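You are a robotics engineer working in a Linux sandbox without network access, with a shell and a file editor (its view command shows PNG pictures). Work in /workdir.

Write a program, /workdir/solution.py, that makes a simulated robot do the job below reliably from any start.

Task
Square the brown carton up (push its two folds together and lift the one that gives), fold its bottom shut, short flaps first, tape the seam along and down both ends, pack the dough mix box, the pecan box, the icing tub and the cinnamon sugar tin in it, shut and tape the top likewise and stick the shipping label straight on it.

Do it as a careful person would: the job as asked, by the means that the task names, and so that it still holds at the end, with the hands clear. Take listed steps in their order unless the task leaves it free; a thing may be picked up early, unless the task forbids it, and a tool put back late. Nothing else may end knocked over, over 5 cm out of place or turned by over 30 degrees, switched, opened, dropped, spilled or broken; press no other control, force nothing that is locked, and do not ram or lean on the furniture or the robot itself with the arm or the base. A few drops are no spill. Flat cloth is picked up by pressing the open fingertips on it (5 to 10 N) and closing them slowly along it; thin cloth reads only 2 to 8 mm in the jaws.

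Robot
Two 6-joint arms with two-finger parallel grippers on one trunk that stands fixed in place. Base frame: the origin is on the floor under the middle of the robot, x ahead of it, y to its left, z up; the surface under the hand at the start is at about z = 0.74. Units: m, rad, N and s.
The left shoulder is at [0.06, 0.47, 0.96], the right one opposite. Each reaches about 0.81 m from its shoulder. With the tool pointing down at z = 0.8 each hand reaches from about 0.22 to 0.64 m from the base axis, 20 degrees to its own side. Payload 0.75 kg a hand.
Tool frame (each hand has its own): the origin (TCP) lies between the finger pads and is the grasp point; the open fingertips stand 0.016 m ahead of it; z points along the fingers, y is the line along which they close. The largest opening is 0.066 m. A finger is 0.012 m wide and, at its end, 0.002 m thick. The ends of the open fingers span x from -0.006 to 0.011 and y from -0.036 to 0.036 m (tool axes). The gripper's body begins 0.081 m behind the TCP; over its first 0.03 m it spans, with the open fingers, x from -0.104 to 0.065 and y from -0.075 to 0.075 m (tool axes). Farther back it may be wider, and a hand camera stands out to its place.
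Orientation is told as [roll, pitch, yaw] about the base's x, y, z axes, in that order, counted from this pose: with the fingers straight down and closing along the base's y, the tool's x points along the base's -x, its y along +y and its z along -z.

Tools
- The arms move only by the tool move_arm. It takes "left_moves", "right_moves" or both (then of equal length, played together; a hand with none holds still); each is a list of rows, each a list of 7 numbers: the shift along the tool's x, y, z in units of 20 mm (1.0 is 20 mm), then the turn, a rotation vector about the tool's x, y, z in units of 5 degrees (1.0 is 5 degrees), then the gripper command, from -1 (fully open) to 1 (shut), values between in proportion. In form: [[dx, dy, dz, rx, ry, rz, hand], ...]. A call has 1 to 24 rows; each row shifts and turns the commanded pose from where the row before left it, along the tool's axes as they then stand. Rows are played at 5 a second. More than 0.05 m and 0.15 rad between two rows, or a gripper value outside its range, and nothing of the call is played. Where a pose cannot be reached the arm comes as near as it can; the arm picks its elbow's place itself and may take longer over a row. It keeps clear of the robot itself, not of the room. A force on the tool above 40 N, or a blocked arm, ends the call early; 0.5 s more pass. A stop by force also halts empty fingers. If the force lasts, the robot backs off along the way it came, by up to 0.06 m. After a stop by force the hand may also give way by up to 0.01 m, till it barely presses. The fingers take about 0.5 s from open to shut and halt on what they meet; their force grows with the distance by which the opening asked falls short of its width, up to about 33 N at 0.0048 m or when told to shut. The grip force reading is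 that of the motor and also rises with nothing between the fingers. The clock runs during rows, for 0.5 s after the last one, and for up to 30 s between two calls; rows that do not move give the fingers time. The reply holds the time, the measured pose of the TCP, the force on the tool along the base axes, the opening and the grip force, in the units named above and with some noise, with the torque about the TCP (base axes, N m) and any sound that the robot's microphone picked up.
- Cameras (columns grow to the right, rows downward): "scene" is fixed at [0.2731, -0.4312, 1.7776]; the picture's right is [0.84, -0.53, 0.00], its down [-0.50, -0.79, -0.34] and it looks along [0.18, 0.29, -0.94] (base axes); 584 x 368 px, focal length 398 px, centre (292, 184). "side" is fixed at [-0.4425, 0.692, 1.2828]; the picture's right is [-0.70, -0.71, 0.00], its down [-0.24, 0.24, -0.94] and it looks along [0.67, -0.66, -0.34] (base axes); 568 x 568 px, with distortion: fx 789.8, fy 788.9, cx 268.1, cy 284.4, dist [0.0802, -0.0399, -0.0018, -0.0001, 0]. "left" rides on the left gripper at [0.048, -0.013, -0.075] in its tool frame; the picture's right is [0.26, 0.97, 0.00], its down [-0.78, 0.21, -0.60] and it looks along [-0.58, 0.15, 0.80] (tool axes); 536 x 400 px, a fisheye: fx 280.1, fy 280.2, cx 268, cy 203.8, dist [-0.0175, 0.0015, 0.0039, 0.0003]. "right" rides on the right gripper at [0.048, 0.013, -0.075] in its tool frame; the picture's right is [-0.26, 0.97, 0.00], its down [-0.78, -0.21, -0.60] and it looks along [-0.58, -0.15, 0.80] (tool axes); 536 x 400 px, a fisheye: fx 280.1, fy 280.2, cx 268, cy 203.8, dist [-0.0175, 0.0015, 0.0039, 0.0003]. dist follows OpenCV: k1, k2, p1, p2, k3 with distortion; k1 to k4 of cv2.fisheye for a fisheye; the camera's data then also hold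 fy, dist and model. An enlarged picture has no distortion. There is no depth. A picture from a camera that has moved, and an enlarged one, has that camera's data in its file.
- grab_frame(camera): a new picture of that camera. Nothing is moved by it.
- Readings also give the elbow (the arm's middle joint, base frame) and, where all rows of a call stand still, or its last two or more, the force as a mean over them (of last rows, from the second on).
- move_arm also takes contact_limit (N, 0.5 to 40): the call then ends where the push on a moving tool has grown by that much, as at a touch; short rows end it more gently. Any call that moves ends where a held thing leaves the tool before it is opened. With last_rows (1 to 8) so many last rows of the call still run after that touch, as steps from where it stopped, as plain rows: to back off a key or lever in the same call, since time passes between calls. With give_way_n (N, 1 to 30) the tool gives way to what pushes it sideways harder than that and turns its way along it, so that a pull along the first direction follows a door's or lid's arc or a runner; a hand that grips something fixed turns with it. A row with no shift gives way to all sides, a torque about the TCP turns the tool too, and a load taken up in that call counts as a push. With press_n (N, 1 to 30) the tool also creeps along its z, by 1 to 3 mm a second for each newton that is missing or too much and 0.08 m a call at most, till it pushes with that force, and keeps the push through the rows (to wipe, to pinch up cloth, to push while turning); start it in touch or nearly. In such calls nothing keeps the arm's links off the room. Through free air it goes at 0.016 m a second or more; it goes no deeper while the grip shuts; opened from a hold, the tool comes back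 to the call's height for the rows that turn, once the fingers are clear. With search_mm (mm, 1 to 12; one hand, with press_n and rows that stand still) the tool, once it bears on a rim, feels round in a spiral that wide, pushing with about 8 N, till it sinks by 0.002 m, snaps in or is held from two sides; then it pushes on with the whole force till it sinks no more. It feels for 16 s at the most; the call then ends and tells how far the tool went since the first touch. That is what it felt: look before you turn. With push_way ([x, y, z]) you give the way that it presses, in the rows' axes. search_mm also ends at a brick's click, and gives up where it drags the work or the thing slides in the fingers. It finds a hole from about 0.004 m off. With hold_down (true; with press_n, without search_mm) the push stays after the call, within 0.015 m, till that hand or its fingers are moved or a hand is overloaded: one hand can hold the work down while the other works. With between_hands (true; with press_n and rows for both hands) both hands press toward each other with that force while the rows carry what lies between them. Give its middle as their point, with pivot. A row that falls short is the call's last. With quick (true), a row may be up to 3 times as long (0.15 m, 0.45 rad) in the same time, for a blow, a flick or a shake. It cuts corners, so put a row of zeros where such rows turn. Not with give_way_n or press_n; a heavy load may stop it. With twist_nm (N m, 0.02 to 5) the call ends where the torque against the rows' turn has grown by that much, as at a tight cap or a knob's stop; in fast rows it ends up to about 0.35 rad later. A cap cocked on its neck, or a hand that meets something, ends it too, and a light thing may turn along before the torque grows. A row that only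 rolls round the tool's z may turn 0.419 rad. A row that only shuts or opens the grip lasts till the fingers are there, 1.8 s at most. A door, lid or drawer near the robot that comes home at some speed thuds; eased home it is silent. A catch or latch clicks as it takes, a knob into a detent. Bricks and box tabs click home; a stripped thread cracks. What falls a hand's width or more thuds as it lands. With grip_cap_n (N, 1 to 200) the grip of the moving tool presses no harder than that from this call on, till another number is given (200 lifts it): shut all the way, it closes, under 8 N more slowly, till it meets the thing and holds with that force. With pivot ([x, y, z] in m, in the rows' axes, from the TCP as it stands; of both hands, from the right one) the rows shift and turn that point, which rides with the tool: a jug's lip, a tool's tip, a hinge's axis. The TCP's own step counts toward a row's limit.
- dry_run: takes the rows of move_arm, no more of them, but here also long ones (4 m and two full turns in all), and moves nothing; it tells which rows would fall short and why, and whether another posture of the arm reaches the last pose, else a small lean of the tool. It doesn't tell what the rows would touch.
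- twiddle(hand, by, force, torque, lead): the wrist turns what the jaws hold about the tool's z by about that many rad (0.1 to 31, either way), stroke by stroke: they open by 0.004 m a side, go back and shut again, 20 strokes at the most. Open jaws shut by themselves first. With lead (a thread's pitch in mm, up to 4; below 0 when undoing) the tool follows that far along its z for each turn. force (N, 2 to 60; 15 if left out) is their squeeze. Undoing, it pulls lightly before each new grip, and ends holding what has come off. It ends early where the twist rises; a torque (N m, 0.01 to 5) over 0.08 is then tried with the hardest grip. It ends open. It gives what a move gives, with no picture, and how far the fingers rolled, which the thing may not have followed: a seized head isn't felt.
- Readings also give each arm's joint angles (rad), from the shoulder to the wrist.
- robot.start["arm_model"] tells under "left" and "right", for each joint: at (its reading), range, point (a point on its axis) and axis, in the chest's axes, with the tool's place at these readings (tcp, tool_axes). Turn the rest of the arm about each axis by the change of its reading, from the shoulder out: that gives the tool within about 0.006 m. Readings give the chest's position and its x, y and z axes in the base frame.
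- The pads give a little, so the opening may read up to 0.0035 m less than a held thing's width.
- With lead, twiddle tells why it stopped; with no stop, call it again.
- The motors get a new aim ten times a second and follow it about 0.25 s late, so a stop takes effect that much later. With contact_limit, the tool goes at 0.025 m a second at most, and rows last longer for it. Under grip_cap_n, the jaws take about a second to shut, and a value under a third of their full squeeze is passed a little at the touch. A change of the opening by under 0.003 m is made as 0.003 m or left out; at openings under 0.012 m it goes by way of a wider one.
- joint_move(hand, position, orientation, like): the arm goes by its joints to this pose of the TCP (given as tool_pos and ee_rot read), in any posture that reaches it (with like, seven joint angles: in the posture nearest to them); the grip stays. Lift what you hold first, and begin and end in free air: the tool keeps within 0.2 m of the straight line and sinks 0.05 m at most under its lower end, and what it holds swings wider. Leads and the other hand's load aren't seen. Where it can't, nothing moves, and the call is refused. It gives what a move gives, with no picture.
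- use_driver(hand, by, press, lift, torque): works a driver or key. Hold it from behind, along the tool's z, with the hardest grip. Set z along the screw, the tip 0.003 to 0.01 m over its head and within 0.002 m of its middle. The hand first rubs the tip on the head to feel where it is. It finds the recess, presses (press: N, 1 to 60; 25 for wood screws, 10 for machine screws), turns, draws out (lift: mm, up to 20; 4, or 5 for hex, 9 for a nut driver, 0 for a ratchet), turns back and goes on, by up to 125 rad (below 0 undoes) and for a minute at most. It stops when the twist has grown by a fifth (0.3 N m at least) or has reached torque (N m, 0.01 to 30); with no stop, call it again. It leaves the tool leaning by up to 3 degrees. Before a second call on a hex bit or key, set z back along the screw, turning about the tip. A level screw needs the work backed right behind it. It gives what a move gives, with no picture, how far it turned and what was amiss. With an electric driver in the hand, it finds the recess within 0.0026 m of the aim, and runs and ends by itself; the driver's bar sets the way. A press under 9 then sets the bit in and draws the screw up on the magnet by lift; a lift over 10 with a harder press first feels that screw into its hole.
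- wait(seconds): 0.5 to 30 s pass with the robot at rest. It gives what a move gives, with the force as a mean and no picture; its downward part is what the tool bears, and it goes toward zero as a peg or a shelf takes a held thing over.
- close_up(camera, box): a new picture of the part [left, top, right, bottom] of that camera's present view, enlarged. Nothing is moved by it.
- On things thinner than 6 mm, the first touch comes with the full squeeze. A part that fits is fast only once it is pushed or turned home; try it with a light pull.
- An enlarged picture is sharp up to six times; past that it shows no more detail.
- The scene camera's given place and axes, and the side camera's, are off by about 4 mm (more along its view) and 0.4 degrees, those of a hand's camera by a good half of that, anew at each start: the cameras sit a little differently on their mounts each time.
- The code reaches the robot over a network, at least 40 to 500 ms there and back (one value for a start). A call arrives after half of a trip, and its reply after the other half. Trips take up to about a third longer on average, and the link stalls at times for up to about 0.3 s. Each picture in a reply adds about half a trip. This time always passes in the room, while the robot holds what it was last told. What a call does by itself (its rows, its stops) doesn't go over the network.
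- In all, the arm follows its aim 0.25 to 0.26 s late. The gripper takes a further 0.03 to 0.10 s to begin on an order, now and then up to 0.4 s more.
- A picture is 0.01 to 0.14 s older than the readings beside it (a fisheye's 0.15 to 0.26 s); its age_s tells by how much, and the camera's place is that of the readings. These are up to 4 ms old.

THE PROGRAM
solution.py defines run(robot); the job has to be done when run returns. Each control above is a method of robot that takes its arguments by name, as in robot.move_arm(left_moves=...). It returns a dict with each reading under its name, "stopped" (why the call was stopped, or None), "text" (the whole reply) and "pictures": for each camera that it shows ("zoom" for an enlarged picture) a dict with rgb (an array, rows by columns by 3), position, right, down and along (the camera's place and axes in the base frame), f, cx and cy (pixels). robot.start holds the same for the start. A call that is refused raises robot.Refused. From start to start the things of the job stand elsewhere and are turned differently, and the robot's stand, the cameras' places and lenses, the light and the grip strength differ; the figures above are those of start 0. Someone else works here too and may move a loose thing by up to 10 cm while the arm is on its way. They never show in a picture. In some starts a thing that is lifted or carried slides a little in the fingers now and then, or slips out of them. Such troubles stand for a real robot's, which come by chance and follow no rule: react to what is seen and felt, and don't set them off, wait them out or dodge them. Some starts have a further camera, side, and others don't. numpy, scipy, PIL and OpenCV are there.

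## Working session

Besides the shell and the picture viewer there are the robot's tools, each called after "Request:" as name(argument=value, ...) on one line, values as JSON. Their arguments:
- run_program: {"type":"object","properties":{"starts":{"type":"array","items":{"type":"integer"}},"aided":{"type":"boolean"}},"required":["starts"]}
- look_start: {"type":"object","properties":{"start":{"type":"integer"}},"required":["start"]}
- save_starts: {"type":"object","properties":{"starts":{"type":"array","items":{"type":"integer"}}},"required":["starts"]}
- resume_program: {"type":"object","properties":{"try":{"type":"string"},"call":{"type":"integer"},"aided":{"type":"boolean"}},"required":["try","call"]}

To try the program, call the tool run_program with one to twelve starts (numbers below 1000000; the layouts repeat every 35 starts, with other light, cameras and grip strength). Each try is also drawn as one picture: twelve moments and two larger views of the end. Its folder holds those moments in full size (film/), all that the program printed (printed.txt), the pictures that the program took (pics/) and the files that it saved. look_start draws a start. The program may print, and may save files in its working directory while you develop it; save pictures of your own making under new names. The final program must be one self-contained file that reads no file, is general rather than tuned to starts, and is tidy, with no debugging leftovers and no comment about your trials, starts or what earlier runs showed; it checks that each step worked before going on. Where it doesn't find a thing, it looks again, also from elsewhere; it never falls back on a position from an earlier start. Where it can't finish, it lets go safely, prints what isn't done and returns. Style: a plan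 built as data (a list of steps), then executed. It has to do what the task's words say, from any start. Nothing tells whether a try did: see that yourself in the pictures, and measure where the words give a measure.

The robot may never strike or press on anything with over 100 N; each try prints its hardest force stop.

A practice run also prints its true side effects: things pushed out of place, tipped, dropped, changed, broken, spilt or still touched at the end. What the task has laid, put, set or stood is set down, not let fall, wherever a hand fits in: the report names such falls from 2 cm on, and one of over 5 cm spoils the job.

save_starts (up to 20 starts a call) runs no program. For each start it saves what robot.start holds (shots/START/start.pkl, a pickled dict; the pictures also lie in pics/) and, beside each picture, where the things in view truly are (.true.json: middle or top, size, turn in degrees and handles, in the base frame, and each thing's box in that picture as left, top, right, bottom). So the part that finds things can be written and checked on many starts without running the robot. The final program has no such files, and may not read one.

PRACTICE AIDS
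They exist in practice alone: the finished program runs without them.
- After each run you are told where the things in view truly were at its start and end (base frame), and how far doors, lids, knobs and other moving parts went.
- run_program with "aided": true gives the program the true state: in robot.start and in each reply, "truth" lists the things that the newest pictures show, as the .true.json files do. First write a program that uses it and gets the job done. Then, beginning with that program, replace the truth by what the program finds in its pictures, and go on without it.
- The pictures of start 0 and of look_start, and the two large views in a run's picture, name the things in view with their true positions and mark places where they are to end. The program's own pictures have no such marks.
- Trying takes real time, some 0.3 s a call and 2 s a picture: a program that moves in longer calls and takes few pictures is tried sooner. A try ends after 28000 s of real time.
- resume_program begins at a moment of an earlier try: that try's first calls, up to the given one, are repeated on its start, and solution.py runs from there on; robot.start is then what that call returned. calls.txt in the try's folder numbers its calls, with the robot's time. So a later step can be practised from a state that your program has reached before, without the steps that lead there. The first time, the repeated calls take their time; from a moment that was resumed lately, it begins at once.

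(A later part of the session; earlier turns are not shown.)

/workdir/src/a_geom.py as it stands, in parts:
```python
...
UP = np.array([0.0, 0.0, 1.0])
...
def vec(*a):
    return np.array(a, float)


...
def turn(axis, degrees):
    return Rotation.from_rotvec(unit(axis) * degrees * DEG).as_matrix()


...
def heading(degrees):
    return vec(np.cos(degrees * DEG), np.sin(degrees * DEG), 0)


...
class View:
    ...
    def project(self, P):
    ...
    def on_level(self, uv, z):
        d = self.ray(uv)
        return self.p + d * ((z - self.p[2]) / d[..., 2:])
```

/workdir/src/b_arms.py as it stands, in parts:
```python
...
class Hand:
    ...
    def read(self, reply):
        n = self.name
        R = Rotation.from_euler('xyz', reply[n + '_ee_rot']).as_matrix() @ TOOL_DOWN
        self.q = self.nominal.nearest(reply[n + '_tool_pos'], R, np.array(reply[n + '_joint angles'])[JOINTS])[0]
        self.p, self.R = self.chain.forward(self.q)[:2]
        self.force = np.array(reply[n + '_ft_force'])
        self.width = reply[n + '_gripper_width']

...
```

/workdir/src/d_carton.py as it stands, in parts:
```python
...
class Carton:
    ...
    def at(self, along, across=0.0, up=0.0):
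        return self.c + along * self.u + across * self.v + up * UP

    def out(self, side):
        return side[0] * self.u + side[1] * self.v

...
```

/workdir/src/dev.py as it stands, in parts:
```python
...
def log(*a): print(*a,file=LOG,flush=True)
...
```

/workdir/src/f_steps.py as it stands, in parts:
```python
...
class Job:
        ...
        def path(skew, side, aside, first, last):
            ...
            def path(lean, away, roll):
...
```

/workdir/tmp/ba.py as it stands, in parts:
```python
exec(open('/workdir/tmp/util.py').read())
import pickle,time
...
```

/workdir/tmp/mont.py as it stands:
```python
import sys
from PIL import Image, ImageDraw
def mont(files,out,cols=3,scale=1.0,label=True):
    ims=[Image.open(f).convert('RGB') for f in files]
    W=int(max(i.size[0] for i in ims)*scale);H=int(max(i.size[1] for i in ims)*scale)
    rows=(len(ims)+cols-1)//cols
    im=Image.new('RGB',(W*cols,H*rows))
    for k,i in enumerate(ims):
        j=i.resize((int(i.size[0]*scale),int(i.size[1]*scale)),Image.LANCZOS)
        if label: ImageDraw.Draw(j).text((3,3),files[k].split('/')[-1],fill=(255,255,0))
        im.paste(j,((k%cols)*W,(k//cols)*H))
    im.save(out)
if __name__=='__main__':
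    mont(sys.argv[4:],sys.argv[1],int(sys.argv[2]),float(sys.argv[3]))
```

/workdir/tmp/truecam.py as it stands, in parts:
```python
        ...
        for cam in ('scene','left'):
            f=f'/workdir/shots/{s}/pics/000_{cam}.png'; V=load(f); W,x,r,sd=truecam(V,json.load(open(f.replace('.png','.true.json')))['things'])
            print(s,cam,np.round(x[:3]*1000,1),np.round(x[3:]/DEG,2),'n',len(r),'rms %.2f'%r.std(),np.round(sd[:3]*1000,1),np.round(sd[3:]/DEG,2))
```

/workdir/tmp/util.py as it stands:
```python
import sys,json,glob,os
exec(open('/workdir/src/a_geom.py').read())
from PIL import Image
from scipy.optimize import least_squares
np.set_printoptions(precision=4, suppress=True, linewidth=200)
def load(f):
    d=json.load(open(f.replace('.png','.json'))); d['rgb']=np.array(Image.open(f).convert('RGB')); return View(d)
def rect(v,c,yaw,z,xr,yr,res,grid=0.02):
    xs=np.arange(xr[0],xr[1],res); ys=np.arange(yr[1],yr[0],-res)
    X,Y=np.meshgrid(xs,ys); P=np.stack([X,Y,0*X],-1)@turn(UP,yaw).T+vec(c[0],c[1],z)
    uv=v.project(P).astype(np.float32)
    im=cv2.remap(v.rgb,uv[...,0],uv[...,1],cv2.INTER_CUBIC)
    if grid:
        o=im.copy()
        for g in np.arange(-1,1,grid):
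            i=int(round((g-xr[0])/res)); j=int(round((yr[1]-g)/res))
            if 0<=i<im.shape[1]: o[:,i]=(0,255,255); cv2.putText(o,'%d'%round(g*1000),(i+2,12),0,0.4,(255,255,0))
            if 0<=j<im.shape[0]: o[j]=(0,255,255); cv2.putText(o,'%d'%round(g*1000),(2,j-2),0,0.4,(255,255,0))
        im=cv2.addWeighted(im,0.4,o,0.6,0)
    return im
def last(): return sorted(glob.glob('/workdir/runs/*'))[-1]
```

Request:
run_program(starts=[24,16], aided=true)

```text
start 24: the program ran to its end; ended at 93 s after 81 calls; force stops 0; side effects: none; picture: runs/090_start24/film.png
truly, at the start (base frame, m): brown carton middle [0.382, -0.01, 0.742], turned -92.0 degrees; dough mix box middle [0.395, 0.377, 0.779], turned -72.0 degrees; brown carton inside top [0.332, -0.008, 0.828], turned -92.0 degrees; pecan box middle [0.33, 0.262, 0.771], turned -72.0 degrees; icing tub middle [0.302, 0.378, 0.774], turned -75.0 degrees; cinnamon sugar tin middle [0.424, 0.265, 0.78], turned -75.0 degrees; shipping label middle [0.524, 0.175, 0.815], turned -99.0 degrees; brown carton left wall middle [0.383, 0.026, 0.749], turned to 2.0 degrees (shut 90.0, open 0.0); brown carton left bottom flap middle [0.288, 0.029, 0.749], turned to 0.0 degrees (shut 90.0, open 0.0); brown carton front bottom flap middle [0.283, -0.006, 0.742], turned to 0.0 degrees (shut 90.0, open 0.0); packing board middle [0.361, 0.323, 0.742], turned -75.0 degrees; brown carton back wall middle [0.375, -0.179, 0.752], turned to 178.0 degrees (shut 90.0, open 0.0); brown carton back bottom flap middle [0.277, -0.176, 0.752], turned to 0.0 degrees (shut 90.0, open 0.0); brown carton left top flap middle [0.478, 0.022, 0.749], turned to 0.0 degrees (shut 90.0, open 0.0); brown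 carton front top flap middle [0.481, -0.013, 0.742], turned to 0.0 degrees (shut 90.0, open 0.0); brown carton back top flap middle [0.474, -0.183, 0.752], turned to 0.0 degrees (shut 90.0, open 0.0)
truly, at the end (base frame, m): brown carton middle [0.382, -0.01, 0.742], turned -92.0 degrees; dough mix box middle [0.395, 0.377, 0.779], turned -72.0 degrees; brown carton inside top [0.332, -0.008, 0.828], turned -92.0 degrees; pecan box middle [0.33, 0.262, 0.771], turned -72.0 degrees; icing tub middle [0.302, 0.378, 0.774], turned -75.0 degrees; cinnamon sugar tin middle [0.424, 0.265, 0.78], turned -75.0 degrees; shipping label middle [0.524, 0.175, 0.815], turned -99.0 degrees; packing board middle [0.361, 0.323, 0.742], turned -75.0 degrees; red tape gun middle [0.468, -0.492, 0.769], turned -6.0 degrees; brown carton right bottom flap middle [0.279, -0.211, 0.745], turned to -0.0 degrees (shut 90.0, open 0.0); brown carton right wall middle [0.374, -0.215, 0.745], turned to 2.0 degrees (shut 90.0, open 0.0); brown carton back bottom flap middle [0.277, -0.176, 0.752], turned to 0.0 degrees (shut 90.0, open 0.0); brown carton back wall middle [0.375, -0.179, 0.752], turned to 178.0 degrees (shut 90.0, open 0.0); brown carton right top flap middle [0.469, -0.218, 0.745], turned to -0.0 degrees (shut 90.0, open 0.0)
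truly, parts that move: brown carton left wall turns from 90 (shut) to 0 (open) degrees: 2 at the start, 2 to 2 on the way, 2 at the end; brown carton left bottom flap turns from 90 (shut) to 0 (open) degrees: 0 at the start, 0 to 0 on the way, 0 at the end; brown carton front bottom flap turns from 90 (shut) to 0 (open) degrees: 0 at the start, 0 to 0 on the way, 0 at the end; brown carton back wall turns from 90 (shut) to 0 (open) degrees: 178 at the start, 178 to 178 on the way, 178 at the end; brown carton back bottom flap turns from 90 (shut) to 0 (open) degrees: 0 at the start, 0 to 0 on the way, 0 at the end; brown carton left top flap turns from 90 (shut) to 0 (open) degrees: 0 at the start, 0 to 0 on the way, 0 at the end; brown carton front top flap turns from 90 (shut) to 0 (open) degrees: 0 at the start, 0 to 0 on the way, 0 at the end; brown carton back top flap turns from 90 (shut) to 0 (open) degrees: 0 at the start, 0 to 0 on the way, 0 at the end

start 16: the program ran to its end; ended at 109 s after 82 calls; force stops 0; side effects: none; picture: runs/090_start16/film.png
truly, at the start (base frame, m): brown carton middle [0.431, -0.074, 0.742], turned -81.0 degrees; dough mix box middle [0.353, 0.255, 0.779], turned 83.0 degrees; brown carton inside top [0.382, -0.082, 0.828], turned -81.0 degrees; pecan box middle [0.46, 0.332, 0.771], turned 83.0 degrees; icing tub middle [0.437, 0.214, 0.774], turned 80.0 degrees; cinnamon sugar tin middle [0.373, 0.368, 0.78], turned 80.0 degrees; shipping label middle [0.603, 0.167, 0.815], turned -82.0 degrees; packing board middle [0.406, 0.289, 0.742], turned 80.0 degrees; brown carton left bottom flap middle [0.332, -0.054, 0.749], turned to 0.0 degrees (shut 90.0, open 0.0); brown carton front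 bottom flap middle [0.333, -0.089, 0.742], turned to 0.0 degrees (shut 90.0, open 0.0); brown carton left wall middle [0.426, -0.039, 0.749], turned to 2.0 degrees (shut 90.0, open 0.0); label feeder middle [0.629, 0.171, 0.777], turned -82.0 degrees; brown carton left top flap middle [0.52, -0.025, 0.749], turned to 0.0 degrees (shut 90.0, open 0.0); brown carton back bottom flap middle [0.359, -0.257, 0.752], turned to 0.0 degrees (shut 90.0, open 0.0); brown carton front top flap middle [0.529, -0.059, 0.742], turned to 0.0 degrees (shut 90.0, open 0.0); brown carton back wall middle [0.457, -0.242, 0.752], turned to 178.0 degrees (shut 90.0, open 0.0)
truly, at the end (base frame, m): dough mix box middle [0.353, 0.255, 0.779], turned 83.0 degrees; brown carton inside top [0.382, -0.082, 0.828], turned -81.0 degrees; pecan box middle [0.46, 0.332, 0.771], turned 83.0 degrees; icing tub middle [0.437, 0.214, 0.774], turned 80.0 degrees; cinnamon sugar tin middle [0.373, 0.368, 0.78], turned 80.0 degrees; shipping label middle [0.603, 0.167, 0.815], turned -82.0 degrees; red tape gun middle [0.465, -0.546, 0.769], turned 9.0 degrees; brown carton right bottom flap middle [0.368, -0.291, 0.745], turned to -0.0 degrees (shut 90.0, open 0.0); brown carton back bottom flap middle [0.359, -0.257, 0.752], turned to 0.0 degrees (shut 90.0, open 0.0); packing board middle [0.406, 0.289, 0.742], turned 80.0 degrees; brown carton right wall middle [0.462, -0.277, 0.745], turned to 2.0 degrees (shut 90.0, open 0.0); brown carton back wall middle [0.457, -0.242, 0.752], turned to 178.0 degrees (shut 90.0, open 0.0)
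truly, parts that move: brown carton left bottom flap turns from 90 (shut) to 0 (open) degrees: 0 at the start, 0 to 0 on the way, 0 at the end; brown carton front bottom flap turns from 90 (shut) to 0 (open) degrees: 0 at the start, 0 to 0 on the way, 0 at the end; brown carton left wall turns from 90 (shut) to 0 (open) degrees: 2 at the start, 2 to 2 on the way, 2 at the end; brown carton left top flap turns from 90 (shut) to 0 (open) degrees: 0 at the start, 0 to 0 on the way, 0 at the end; brown carton back bottom flap turns from 90 (shut) to 0 (open) degrees: 0 at the start, 0 to 0 on the way, 0 at the end; brown carton front top flap turns from 90 (shut) to 0 (open) degrees: 0 at the start, 0 to 0 on the way, 0 at the end; brown carton back wall turns from 90 (shut) to 0 (open) degrees: 178 at the start, 178 to 178 on the way, 178 at the end; brown carton right bottom flap turns from 90 (shut) to 0 (open) degrees: -0 at the start, -0 to -0 on the way, -0 at the end
```

```bash
cd /workdir && cat runs/090_*/log.txt
```

```text
calib 2905 0.929776247848537 0.15114875952511972
scene [] [ 4.8  1.9 -2.8] [-0.13 -0.39 -0.05]
left [ 1.18  0.53 -0.21 -2.43 -2.81  0.34] [ 1.7 -0.  -4.4] [ 0.    0.08 -0.01]
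right [-0.46  0.27 -0.06  0.75 -1.88  2.45] [ 0.  -0.8  2. ] [-0.02  0.12  0.02]
calib 3213 0.9399315281668222 0.10418662478458553
scene [] [-0.8 -1.   0.7] [-0.29 -0.01  0.31]
left [-1.04 -0.42 -0.15  2.52 -0.15 -2.34] [-0.5  0.5  3.7] [-0.12 -0.18  0.  ]
right [ 1.16 -0.07  0.11 -2.91 -1.98 -1.94] [-2.3  0.5 -0.2] [-0.04 -0.03 -0.02]
```

```bash
cd /workdir && ls src_old; cat src_old/exp10.py; cat runs/026_start24/log.txt | cut -c1-250 | head -40; python3 tmp/mont.py tmp/a.png 4 0.5 $(ls runs/026_start24/pics/*zoom.png | head -12)
```

```text
a_geom.py
b_arms.py
c_room.py
dev.py
exp1.py
exp10.py
exp11.py
exp12.py
exp13.py
exp14.py
exp15.py
exp16.py
exp17.py
exp18.py
exp19.py
exp2.py
exp20.py
exp21.py
exp22.py
exp23.py
exp24.py
exp25.py
exp3.py
exp4.py
exp5.py
exp6.py
exp7.py
exp8.py
exp9.py
g_flip.py
g_mu.py
def square(A):
    L,R=A.left,A.right
    c,u,v,_=carton(A.robot.start); c[2]=0.74
    def P(a,b,w): return c+a*u+b*v+w*UP
    def lt(p,T,F=0,Fz=0,w=0.066):
        Rt=frame(-UP*np.cos(T*DEG)-u*np.sin(T*DEG),y=u)
        return holding(p,Rt,vec(0.004,w/2,0.016),jaw(w),-F*u+Fz*UP)
    def rt(p,T,F=0,Fz=0):
        Rt=frame(-UP*np.cos(T*DEG)+u*np.sin(T*DEG),y=u)
        return holding(p,Rt,vec(0.004,-0.033,0.016),OPEN,F*u+Fz*UP)
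    def tip(h): return ((h.p+h.R@vec(0.004,h.width/2*(1 if h is L else -1),0.016))-c)@np.column_stack([u,v,UP])
    TL,TR,b=25,20,0.0
    A.jump(L,L.goal); A.jump(R,R.goal)
    A.move(left=lt(P(0.135,b,0.2),TL),right=rt(P(-0.305,b,0.2),TR))
    A.move(left=lt(P(0.135,b,0.012),TL),right=rt(P(-0.305,b,0.012),TR),step=0.015); A.settle(L,R); state(A,'near')
    A.feel(L,-UP,0.03); A.feel(R,-UP,0.03); state(A,'down')
    zl,zr=tip(L)[2],tip(R)[2]; log('table',zl,zr)
    for hl,hr in ((-0.001,0.007),(-0.001,0.009),(-0.001,0.005)):
        A.move(left=lt(P(0.13,b,zl+hl),TL),right=rt(P(-0.295,b,zr+hr),TR),step=0.005); A.settle(R,within=0.001)
        log('  H0',tip(L)-vec(0,0,zl),tip(R)-vec(0,0,zr))
        A.move(left=lt(P(0.12,b,zl+hl),TL,3),right=rt(P(-0.29,b,zr+hr),TR,3),step=0.003)
        log('  H1',tip(L)-vec(0,0,zl),tip(R)-vec(0,0,zr))
        A.move(left=lt(P(0.12,b,zl+hl),TL,22),right=rt(P(-0.29,b,zr+hr),TR,22),step=0.003); state(A,'sq %g %g'%(hl,hr))
        log('  H2',tip(L)-vec(0,0,zl),tip(R)-vec(0,0,zr))
        def C(g): return P(-0.12-0.17*np.cos(g*DEG),b,zr+0.004+0.17*np.sin(g*DEG))
        A.move(left=lt(P(0.12,b,zl+hl),TL,22),right=rt(C(14),TR,22,2),step=0.005); state(A,' lift')
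        log('  H3',tip(L)-vec(0,0,zl),tip(R)-vec(0,0,zr))
        g=carton(A.reply)[3]
        if g>6: break
        A.move(left=lt(P(0.12,b,zl+hl),TL,5),right=rt(C(2),TR,5),step=0.005)
        A.move(left=lt(P(0.13,b,zl+hl),TL,0),right=rt(P(-0.30,b,zr+hr),TR,0),step=0.005); state(A,' rel')
        c,u,v,_=carton(A.reply); c[2]=0.74
    A.move(left=[lt(P(0.12,b,zl+hl),TL+10,18,0,w) for w in np.linspace(0.066,0,12)],right=rt(C(14),TR,18,1)); state(A,'shut')
    for g,F in ((20,18),(30,14),(45,9),(60,5),(75,3),(88,2)):
        s=0.13*(1-np.cos(g*DEG))
        A.move(left=lt(P(0.12-s,b,zl+0.002),max(TL+10,g-35),F,0,0),right=rt(C(g)-s*u,TR,F,0.5),step=0.006); state(A,'g%d'%g)
        log('  H',tip(L)-vec(0,0,zl),tip(R)-vec(0,0,zr))
    snap(A,'')
    c,u,v,g0=carton(A.reply); c[2]=0.74
    if g0<60: return
    def top(g,press,back=0):
        s=0.17-0.022/np.sin(g*DEG)
        return rt(P(-0.124-s*np.cos(g*DEG)-back,0,0.004+s*np.sin(g*DEG)-press),TR)
    A.move(right=top(g0,0.006),step=0.004); state(A,'press'); snap(A,'')
    A.move(left=[lt(P(0.16,0,0.05),40,w=0),lt(P(0.27,0,0.28),30,w=0)]); state(A,'left off'); snap(A,'')
    for g in (100,110,120,130,140):
        A.move(right=top(g,0.008),step=0.006); state(A,'o%d'%g); snap(A,'')
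    for g in (130,120,110,100,90,80,70):
        A.move(right=top(g,0.004 if g>100 else -0.005),step=0.008); state(A,'b%d'%g)
    A.move(right=top(70,-0.08),step=0.008); state(A,'up'); snap(A,'')
    A.take(A.robot.wait(seconds=10)); state(A,'waited')
def run(robot):
    A=Arms(robot); square(A)
near t=7.3 | l p=[388 101 780] e=[-2 -1  0] F=[ 2 -1  3] w=65.9 | r p=[ 377 -289  779] e=[0 1 1] F=[3 0 4] w=65.9   
      BOX[0.382, -0.01, 0.742] yaw-92.0 tilt0 lw=2
down t=16.0 | l p=[387 102 767] e=[-3  1 -1] F=[ 1 -1 -6] w=65.9 | r p=[ 374 -291  769] e=[-2 -2 -2] F=[ 3  2 -8] w=65.9   
      BOX[0.382, -0.01, 0.742] yaw-92.0 tilt0 lw=2
table -0.0009739180974234207 0.002504761702965874
  H0 [ 0.1316  0.0005 -0.0011] [-0.2953 -0.0001  0.0075]
  H1 [ 0.1222 -0.0003 -0.0012] [-0.2888  0.0004  0.0081]
sq -0.001 0.007 t=20.8 | l p=[389  89 766] e=[ 0  2 -1] F=[ 2 22 10] w=65.9 | r p=[ 378 -274  777] e=[1 1 1] F=[ -2 -22   7] w=66.2   
      BOX[0.383, -0.009, 0.742] yaw-92.0 tilt0 lw=2
  H2 [ 0.1222 -0.     -0.0016] [-0.2892  0.0012  0.0081]
 lift t=23.0 | l p=[389  89 766] e=[ 0  2 -1] F=[ 2 22  8] w=66.2 | r p=[ 371 -268  812] e=[-6  1 -2] F=[ -2 -20  -6] w=66.2   
      BOX[0.381, -0.008, 0.742] yaw-93.0 tilt0 lw=13.9
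  H3 [ 0.1224 -0.     -0.0016] [-0.2841 -0.0056  0.043 ]
shut t=26.3 | l p=[386 112 755] e=[-4 -7  4] F=[ 5 16 14] w=8.6 | r p=[ 374 -271  813] e=[-3 -2 -1] F=[ -3 -19  -4] w=66.2   
      BOX[0.38, -0.012, 0.742] yaw-92.0 tilt0 lw=14.4
g20 t=27.4 | l p=[388 110 756] e=[-3 -1  1] F=[-7 24 11] w=8.1 | r p=[ 373 -269  828] e=[-4  3 -3] F=[  0 -14  -7] w=65.9   
      BOX[0.381, -0.015, 0.742] yaw-93.0 tilt0 lw=19.6
  H [ 0.1142 -0.0025  0.001 ] [-0.2849 -0.0044  0.0593]
g30 t=29.0 | l p=[392 103 756] e=[2 1 2] F=[-7 22 15] w=0.0 | r p=[ 374 -266  858] e=[-3  3  0] F=[ -2 -12  -4] w=65.9   
      BOX[0.384, -0.025, 0.742] yaw-93.0 tilt0 lw=30.7
  H [0.1041 0.002  0.0041] [-0.2815 -0.0029  0.0889]
g45 t=30.8 | l p=[393  81 757] e=[4 0 3] F=[-4 16 10] w=0.0 | r p=[ 375 -259  895] e=[-2  4  2] F=[-1 -7 -5] w=65.9   
      BOX[0.385, -0.047, 0.742] yaw-93.0 tilt0 lw=46.6
  H [0.0824 0.0042 0.005 ] [-0.2744 -0.0018  0.1259]
g60 t=32.4 | l p=[392  54 757] e=[3 0 3] F=[-8 12  8] w=0.0 | r p=[ 375 -252  921] e=[-3  3  1] F=[-1 -4 -7] w=65.9   
      BOX[0.383, -0.076, 0.742] yaw-93.0 tilt0 lw=61.8
  H [0.0546 0.0034 0.005 ] [-0.2674 -0.0025  0.1522]
g75 t=34.1 | l p=[387  24 752] e=[ 0  1 -2] F=[-8 10  5] w=0.0 | r p=[ 378 -245  937] e=[0 0 0] F=[-2 -2 -6] w=65.9   
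      BOX[0.382, -0.109, 0.742] yaw-93.0 tilt0 lw=76.1
  H [ 0.0243 -0.0006  0.0004] [-0.2607  0.      0.1681]
g88 t=35.7 | l p=[388  -3 752] e=[2 0 1] F=[-10  12  12] w=0.0 | r p=[ 378 -237  943] e=[-1 -1  0] F=[-9 -7 -2] w=65.9   
      BOX[0.383, -0.136, 0.745] yaw-94.0 tilt1 lw=89.2
  H [-0.0054  0.0022  0.0032] [-0.2529 -0.0005  0.1739]
  snap  BOX[0.383, -0.136, 0.745] yaw-94.0 tilt1 lw=89.3 rw=89.3
press t=38.0 | l p=[389  -3 752] e=[ 3 -1  1] F=[-8 10 11] w=0.0 | r p=[ 382 -216  942] e=[ 2 21 29] F=[-3  4 38] w=63.7   
      BOX[0.383, -0.137, 0.745] yaw-94.0 tilt2 lw=98.2 rw=98.2
  snap  BOX[0.383, -0.137, 0.745] yaw-94.0 tilt2 lw=98.2 rw=98.2
left off t=41.0 | l p=[ 408  137 1031] e=[ 1 -4 -3] F=[ 1 -1 -5] w=0.0 | r p=[ 382 -215  942] e=[ 2 21 29] F=[-3  4 38] w=63.5   
      BOX[0.384, -0.137, 0.742] yaw-94.0 tilt0 lw=97.1 rw=97.1
  snap  BOX[0.384, -0.137, 0.742] yaw-94.0 tilt0 lw=97.1 rw=97.1ls: cannot access 'runs/026_start24/pics/*zoom.png': No such file or directory
Traceback (most recent call last):
  File "/workdir/tmp/mont.py", line 14, in <module>
    mont(sys.argv[4:],sys.argv[1],int(sys.argv[2]),float(sys.argv[3]))
    ~~~~^^^^^^^^^^^^^^^^^^^^^^^^^^^^^^^^^^^^^^^^^^^^^^^^^^^^^^^^^^^^^^
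  File "/workdir/tmp/mont.py", line 5, in mont
    W=int(max(i.size[0] for i in ims)*scale);H=int(max(i.size[1] for i in ims)*scale)
          ~~~^^^^^^^^^^^^^^^^^^^^^^^^
ValueError: max() iterable argument is empty
```

View /workdir/tmp/a.png

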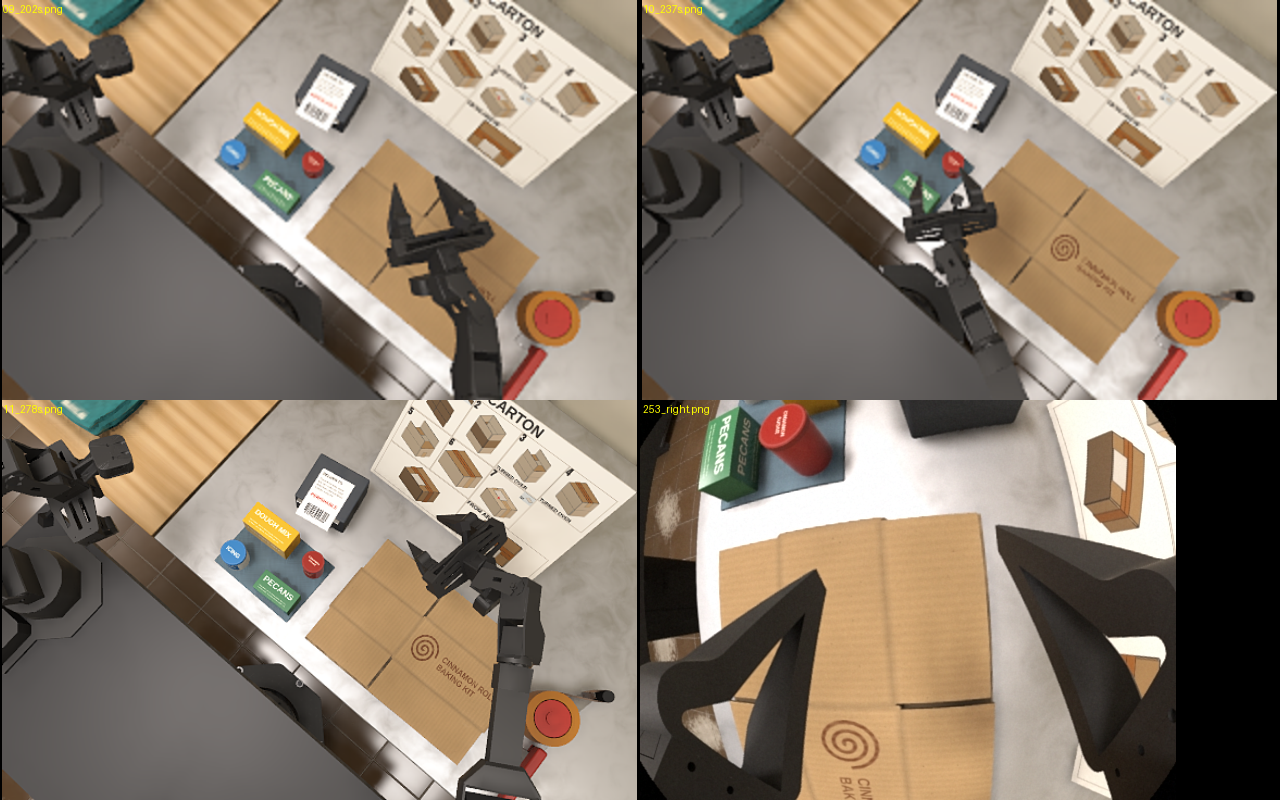

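```bash
cd /workdir && tail -n +41 runs/026_start24/log.txt | grep -v snap | paste - - | sed 's/| l p.*| r/r/; s/  */ /g' | cut -c1-150; python3 tmp/mont.py tmp/a.png 4 0.55 $(ls runs/026_start24/pics/*side.png | sed -n '1p;2p;3p;6p;8p;9p;10p')
```

```text
o100 t=42.7 r p=[ 384 -188 936] e=[ 2 20 29] F=[-11 0 26] w=63.7 	 BOX[0.384, -0.137, 0.742] yaw-94.0 tilt0 lw=106.6 rw=106.6
o110 t=44.4 r p=[ 388 -174 908] e=[ 4 10 8] F=[2 2 4] w=65.6 	 BOX[0.384, -0.179, 0.742] yaw-93.0 tilt0 lw=127.2 rw=127.2
o120 t=46.0 r p=[ 388 -165 893] e=[ 3 -3 5] F=[-9 -9 9] w=65.9 	 BOX[0.382, -0.187, 0.742] yaw-93.0 tilt0 lw=135 rw=135
o130 t=47.7 r p=[ 398 -146 893] e=[12 -2 23] F=[-12 -16 28] w=65.9 	 BOX[0.392, -0.167, 0.742] yaw-95.0 tilt0 lw=135
o140 t=49.0 r p=[ 402 -137 894] e=[0 0 0] F=[ 3 5 -1] w=65.6 stopped in row 4 (right hand): the force on the tool passed its limit at 40 N (the readin
b130 t=50.5 r p=[ 398 -141 893] e=[11 3 19] F=[11 8 11] w=65.1 	 BOX[0.392, -0.161, 0.742] yaw-94.0 tilt0 lw=135
b120 t=51.9 r p=[ 388 -161 902] e=[ 3 2 10] F=[ 9 8 -2] w=65.9 	 BOX[0.383, -0.173, 0.742] yaw-93.0 tilt0 lw=130.6
b110 t=53.3 r p=[ 384 -183 913] e=[0 2 9] F=[10 9 -2] w=65.9 	 BOX[0.38, -0.18, 0.742] yaw-93.0 tilt0 lw=124.3
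b100 t=54.6 r p=[ 384 -209 929] e=[2 0 9] F=[10 7 -1] w=65.9 	 BOX[0.38, -0.181, 0.742] yaw-93.0 tilt0 lw=113.6
b90 t=56.0 r p=[ 382 -231 937] e=[ 2 3 14] F=[8 6 4] w=65.6 	 BOX[0.38, -0.181, 0.742] yaw-93.0 tilt0 lw=105.7
b80 t=57.4 r p=[ 381 -254 942] e=[ 2 6 21] F=[ 6 5 14] w=65.1 	 BOX[0.38, -0.181, 0.742] yaw-93.0 tilt0 lw=97.8
b70 t=58.7 r p=[ 380 -273 943] e=[ 4 12 30] F=[ 1 4 30] w=64.5 	 BOX[0.38, -0.181, 0.742] yaw-93.0 tilt0 lw=91.6
up t=61.3 r p=[ 377 -287 994] e=[ 0 -2 6] F=[ 1 0 -7] w=65.9 	 BOX[0.38, -0.181, 0.742] yaw-93.0 tilt0 lw=86.5
waited t=72.0 r p=[ 378 -287 997] e=[ 1 -2 9] F=[ 2 1 -3] w=65.9 	 BOX[0.38, -0.181, 0.742] yaw-93.0 tilt0 lw=86.5 rw=86.5
```

View /workdir/tmp/a.png

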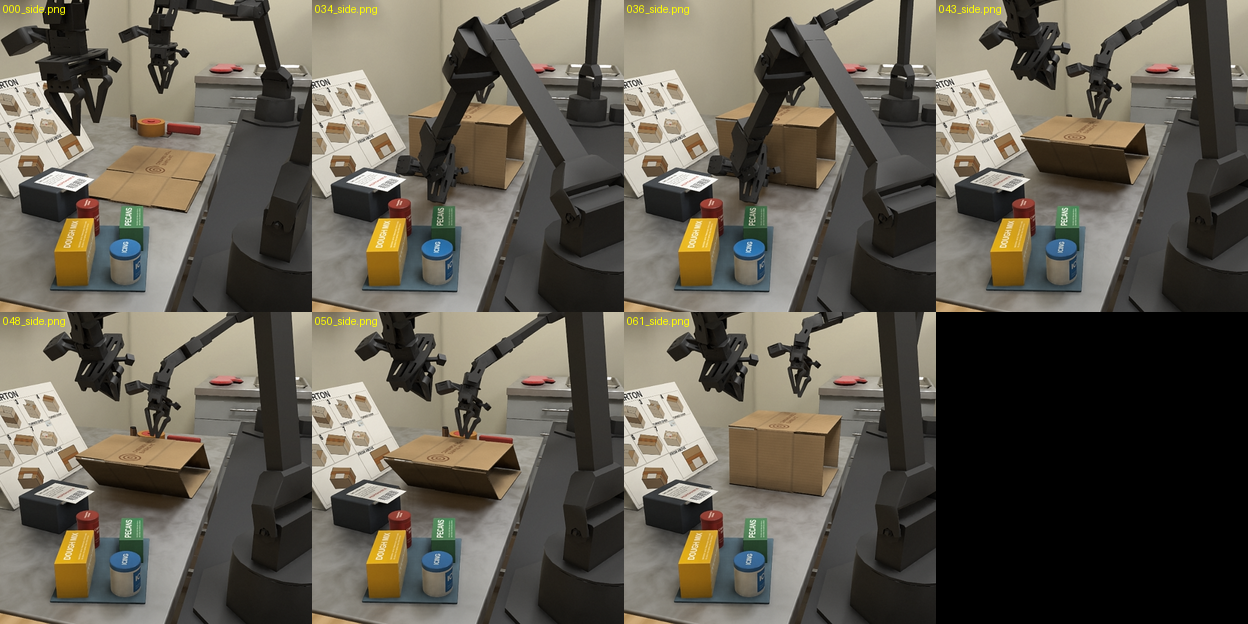

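```bash
cd /workdir && python3 - <<'E'
exec(open('tmp/util.py').read())
import pickle
L=pickle.load(open('tmp/layouts.pkl','rb')); rows=[]
for s in range(35):
    T=L[s]
    if 'brown carton' in T: c=np.array(T['brown carton']['centre']); f=T['brown carton']['yaw']+90
    else:
        t=T['brown carton inside']; f=t['yaw']+90; c=np.array(t['top'])+0.05*heading(f)
    u,v=heading(f+90),heading(f)
    gap=9
    for n in ['dough mix box','pecan box','icing tub','cinnamon sugar tin']:
        t=T[n]; P=np.array(t['centre'])+(np.array([(a,b,0) for a in (-1,0,1) for b in (-1,0,1)])*np.array(t['size'])/2*(1 if 'box' in n else 0))@turn(UP,t['yaw']).T-c
        r=0 if 'box' in n else t['size'][0]/2; ok=np.abs(P@v)<0.04+r
        if ok.any(): gap=min(gap,(P@u)[ok].min()-r-0.122)
    # gun roll from pictures
    best=None
    for cam in ('scene','right','side'):
        fn=f'shots/{s}/pics/000_{cam}.png'
        if not os.path.exists(fn): continue
        V=load(fn); h=cv2.cvtColor(V.rgb,cv2.COLOR_RGB2HSV); m=((h[...,0]<18)&(h[...,1]>170)&(h[...,2]>70))
        P=V.on_level(np.argwhere(m)[:,::-1],0.79); P=P[(P[:,1]<-0.3)&(P[:,1]>-0.9)&(P[:,0]>0.2)&(P[:,0]<0.75)]-c
        if len(P)>150 and best is None: best=(cam,np.percentile(P@u,99)+0.292,(P@v)[P@u>np.percentile(P@u,95)].mean())
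    print(s,'c %.2f %.2f f%.0f A-gap %.0f'%(c[0],c[1],f,gap*1000),'gun',best and (best[0][:2],round(-best[1]*1000),round(best[2]*1000)),end=' | ' if s%2==0 else '\n')
    if s in (1,3,4,6,11,15,13,22,31):
        im=rect(load(f'shots/{s}/pics/000_scene.png'),c,f+90,0.77,(-0.45,0.35),(-0.22,0.22),0.0018,0); cv2.putText(im,str(s),(5,20),0,0.7,(255,255,0),2); rows.append(im)
Image.fromarray(np.vstack([np.hstack(rows[k:k+3]) for k in (0,3,6)])).save('tmp/a.png')
E
```

```text
0 c 0.46 -0.23 f0 A-gap 120 gun ('sc', -138, 180) | 1 c 0.37 -0.14 f-2 A-gap 30 gun ('sc', -90, 203)
2 c 0.46 -0.18 f0 A-gap 75 gun ('sc', 68, 64) | 3 c 0.46 -0.08 f1 A-gap 52 gun ('sc', 11, 28)
4 c 0.43 -0.01 f-1 A-gap 29 gun ('sc', 74, 82) | 5 c 0.50 -0.12 f-12 A-gap 9000 gun ('sc', 69, 152)
6 c 0.41 -0.04 f0 A-gap 43 gun ('sc', 63, 54) | 7 c 0.52 -0.15 f-11 A-gap 9000 gun ('ri', 83, 64)
8 c 0.47 -0.19 f-14 A-gap 9000 gun ('sc', -180, 8) | 9 c 0.47 -0.15 f5 A-gap 139 gun ('sc', 5, 71)
10 c 0.45 -0.20 f-36 A-gap 9000 gun ('ri', -121, 127) | 11 c 0.41 -0.14 f0 A-gap 24 gun ('sc', -71, 91)
12 c 0.45 -0.17 f-15 A-gap 9000 gun ('sc', -157, 168) | 13 c 0.44 -0.15 f13 A-gap 183 gun ('sc', -100, 152)
14 c 0.38 -0.23 f17 A-gap 131 gun ('ri', -110, 295) | 15 c 0.41 -0.18 f0 A-gap 43 gun ('sc', -152, 195)
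16 c 0.43 -0.07 f9 A-gap 135 gun ('sc', 20, 110) | 17 c 0.46 -0.09 f0 A-gap 101 gun ('sc', 45, 75)
18 c 0.45 -0.27 f-5 A-gap 156 gun ('sc', -203, 56) | 19 c 0.48 -0.16 f-6 A-gap 98 gun ('sc', 38, 118)
20 c 0.43 -0.18 f5 A-gap 76 gun ('sc', -137, 194) | 21 c 0.37 -0.06 f11 A-gap 76 gun ('sc', 65, -2)
22 c 0.42 -0.21 f22 A-gap 188 gun ('sc', -48, 44) | 23 c 0.45 -0.15 f-24 A-gap 9000 gun ('sc', -261, 332)
24 c 0.38 -0.01 f-2 A-gap 114 gun ('sc', 107, 123) | 25 c 0.40 -0.15 f-13 A-gap 80 gun ('ri', -158, 168)
26 c 0.47 -0.11 f-8 A-gap 9000 gun ('ri', 5, 13) | 27 c 0.51 -0.04 f0 A-gap 73 gun ('sc', 62, 56)
28 c 0.43 -0.17 f-10 A-gap 176 gun ('sc', -156, 10) | 29 c 0.47 -0.18 f-6 A-gap 9000 gun ('sc', -160, 128)
30 c 0.51 -0.20 f18 A-gap 93 gun ('sc', 86, -45) | 31 c 0.49 -0.22 f22 A-gap 154 gun ('sc', -201, -7)
32 c 0.36 -0.20 f5 A-gap 134 gun ('sc', -147, 239) | 33 c 0.46 -0.14 f0 A-gap 154 gun ('sc', -103, 189)
34 c 0.46 -0.22 f5 A-gap 128 gun ('sc', -200, 64) | 
```

View /workdir/tmp/a.png

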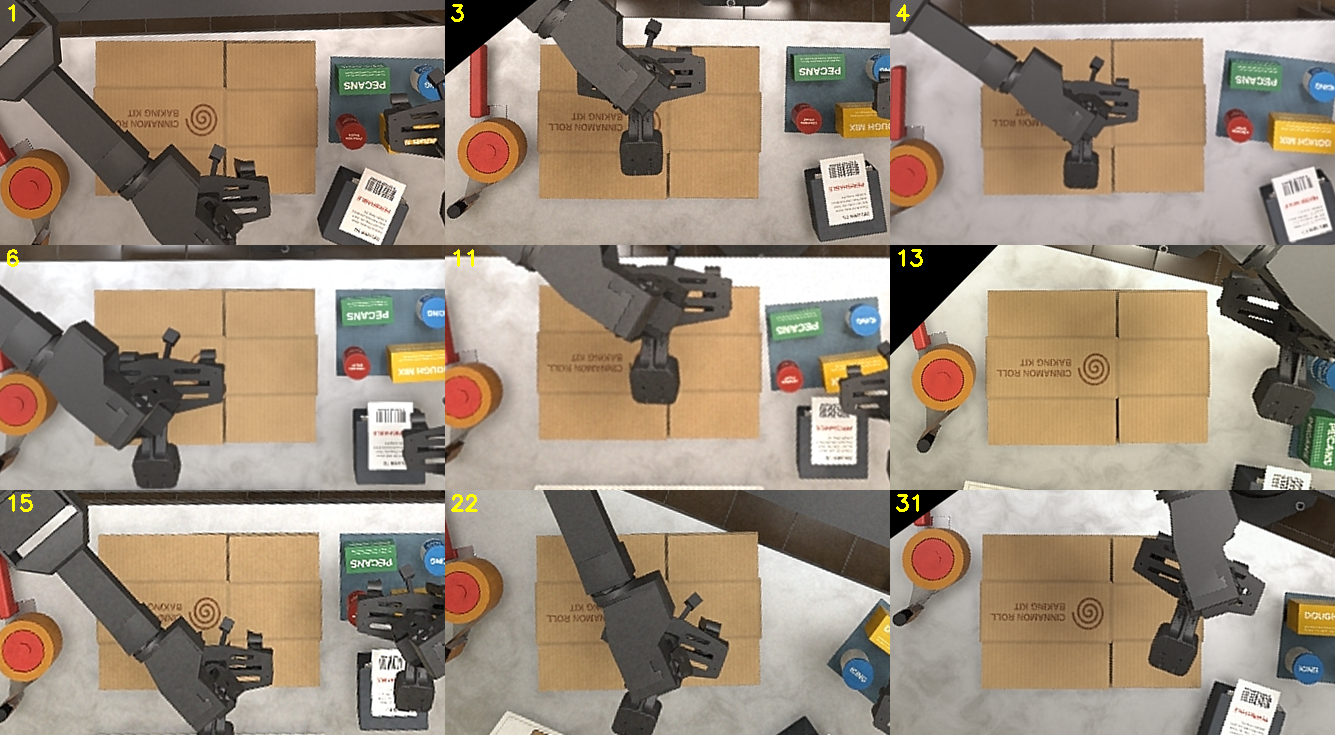

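```bash
cd /workdir && cat > tmp/colors.py <<'E'
exec(open('/workdir/tmp/util.py').read())
import pickle
L=pickle.load(open('tmp/layouts.pkl','rb')); out={}; G=[]
def chroma(rgb): 
    c=np.log(rgb.astype(np.float32)+8); return c
for s in range(35):
    T=L[s]
    for cam in ('scene',):
        V=load(f'shots/{s}/pics/000_{cam}.png'); c=chroma(V.rgb)
        rb=np.stack([c[...,0]-c[...,1],c[...,2]-c[...,1]],-1); g=np.zeros(2)
        for tol in (0.25,0.15,0.1,0.06): m=(np.linalg.norm(rb-g,axis=-1)<tol)&(V.rgb[...,1]>40)&(V.rgb.max(-1)<245); g=np.median(rb[m],0)
        P=V.on_level(np.stack(np.meshgrid(np.arange(V.rgb.shape[1]),np.arange(V.rgb.shape[0])),-1),0.74); tb=m&(P[...,0]>0.35)&(P[...,0]<0.65)&(np.abs(P[...,1])<0.45)
        G.append((*g,*np.percentile(V.rgb[...,1][tb],(75,)),*np.percentile(V.rgb[...,1][m&(P[...,0]<0.05)&(P[...,0]>-0.2)&(np.abs(P[...,1])<0.3)],(50,95))))
        def samp(name,P):
            uv=np.round(V.project(P)).astype(int); ok=(uv>=0).all(1)&(uv<V.rgb.shape[1::-1]).all(1); uv=uv[ok]
            x=rb[uv[:,1],uv[:,0]]-g; k=np.linalg.norm(x,axis=1)>0.15
            if k.sum()>len(P)*0.4: out.setdefault(name,[]).append((*np.median(x[k],0),np.median(V.rgb[uv[k,1],uv[k,0]].max(1))/G[-1][2]))
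        rng=np.random.default_rng(0).uniform(-1,1,(200,3))
        for n in ['dough mix box','pecan box','icing tub','cinnamon sugar tin','brown carton']:
            if n in T: t=T[n]; samp(n,np.array(t['centre'])+(rng*vec(.3,.3,0)+vec(0,0,.5))*np.array(t['size'])@turn(UP,t['yaw']).T)
        t=T['packing board']; samp('board',np.array(t['centre'])+(rng*vec(.4,.05,0)+vec(0,0,.5))*np.array(t['size'])@turn(UP,t['yaw']).T)
G=np.array(G); print('grey r,b, table, deck50, deck95',G.min(0),G.max(0))
for n,x in out.items(): x=np.array(x); print(n,len(x),np.round(np.percentile(x,[0,10,50,90,100],axis=0).T,2).tolist())
E
python3 tmp/colors.py; python3 tmp/mont.py tmp/a.png 5 0.47 $(for s in 0 2 5 7 8 9 10 12 14 17 18 19 21 23 25 26 27 28 30 32; do cp shots/$s/pics/000_scene.png tmp/s$s.png; echo tmp/s$s.png; done); rm tmp/s[0-9]*.png
```

```text
Traceback (most recent call last):
  File "/workdir/tmp/colors.py", line 21, in <module>
    t=T['packing board']; samp('board',np.array(t['centre'])+(rng*vec(.4,.05,0)+vec(0,0,.5))*np.array(t['size'])@turn(UP,t['yaw']).T)
      ~^^^^^^^^^^^^^^^^^
KeyError: 'packing board'
```

View /workdir/tmp/a.png

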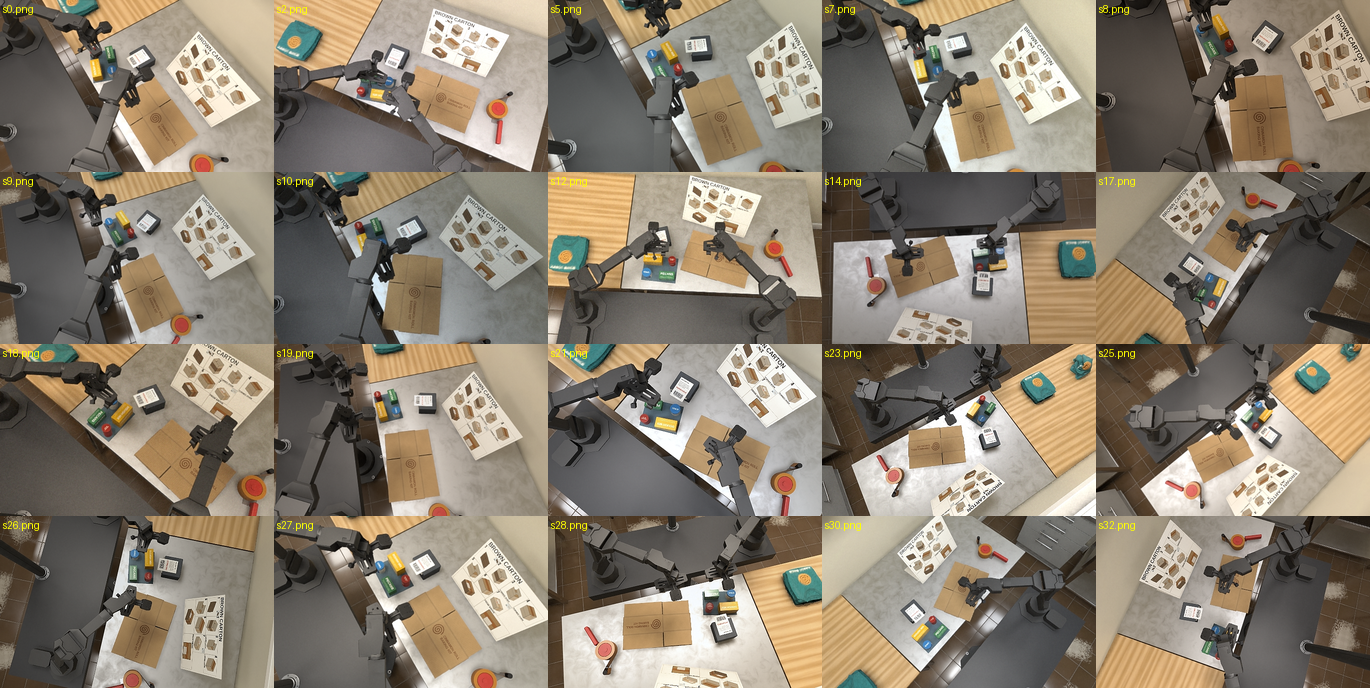

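```bash
cd /workdir && sed -i "s/^        t=T\['packing board'\]; samp/        t=T.get('packing board')\n        if t: samp/" tmp/colors.py && cat >> tmp/colors.py <<'E'
# chroma scatter of hand + scene pictures
im=np.zeros((2,600,600,3),np.float32); cnt=np.zeros((2,600,600,1),np.float32)
for s in range(35):
  for k,cam in ((0,'scene'),(1,'left'),(1,'right')):
    V=load(f'shots/{s}/pics/000_{cam}.png'); rgb=cv2.GaussianBlur(V.rgb,(3,3),0); c=chroma(rgb); rb=np.stack([c[...,0]-c[...,1],c[...,2]-c[...,1]],-1); g=np.zeros(2)
    for tol in (0.25,0.15,0.1,0.06): m=(np.linalg.norm(rb-g,axis=-1)<tol)&(V.rgb[...,1]>40)&(V.rgb.max(-1)<245); g=np.median(rb[m],0)
    ok=rgb.max(-1)>60; ij=np.clip(((rb[ok]-g)*vec(200,-200)+vec(300,200)).astype(int),0,599); np.add.at(im[k],(ij[:,1],ij[:,0]),rgb[ok]); np.add.at(cnt[k],(ij[:,1],ij[:,0]),1)
im,cnt=(np.array([cv2.GaussianBlur(x,(5,5),0).reshape(600,600,-1) for x in a]) for a in (im,cnt))
o=im/(cnt+1e-6); o=o/(o.max(-1,keepdims=True)+1)*np.clip(np.log10(cnt+0.3)*110+60,0,255); o[:,::100]=90; o[:,:,::100]=90
Image.fromarray(np.hstack(list(o)).astype(np.uint8)).save('tmp/a.png')
E
python3 tmp/colors.py
```

```text
grey r,b, table, deck50, deck95 [ -0.0227  -0.1018 147.      73.      82.    ] [  0.0892   0.0078 236.     120.     132.    ]
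dough mix box 31 [[0.1, 0.12, 0.16, 0.22, 0.24], [-1.17, -0.96, -0.72, -0.47, -0.31], [0.43, 1.01, 1.23, 1.39, 1.46]]
pecan box 30 [[-0.53, -0.43, -0.35, -0.21, -0.17], [-0.36, -0.35, -0.26, -0.2, -0.13], [0.55, 0.65, 0.75, 0.88, 0.91]]
icing tub 33 [[-0.7, -0.65, -0.54, -0.42, -0.19], [0.19, 0.3, 0.35, 0.38, 0.39], [0.6, 0.7, 0.89, 1.1, 1.14]]
cinnamon sugar tin 29 [[0.43, 0.55, 0.8, 0.93, 1.05], [-0.21, -0.17, -0.12, -0.07, -0.04], [0.55, 0.63, 0.8, 0.97, 1.09]]
brown carton 29 [[0.17, 0.17, 0.18, 0.18, 0.2], [-0.33, -0.32, -0.31, -0.3, -0.29], [0.71, 0.84, 0.97, 1.12, 1.2]]
board 29 [[-0.36, -0.19, -0.17, -0.16, 0.19], [-0.32, 0.03, 0.09, 0.09, 0.1], [0.4, 0.43, 0.55, 0.72, 0.9]]
```

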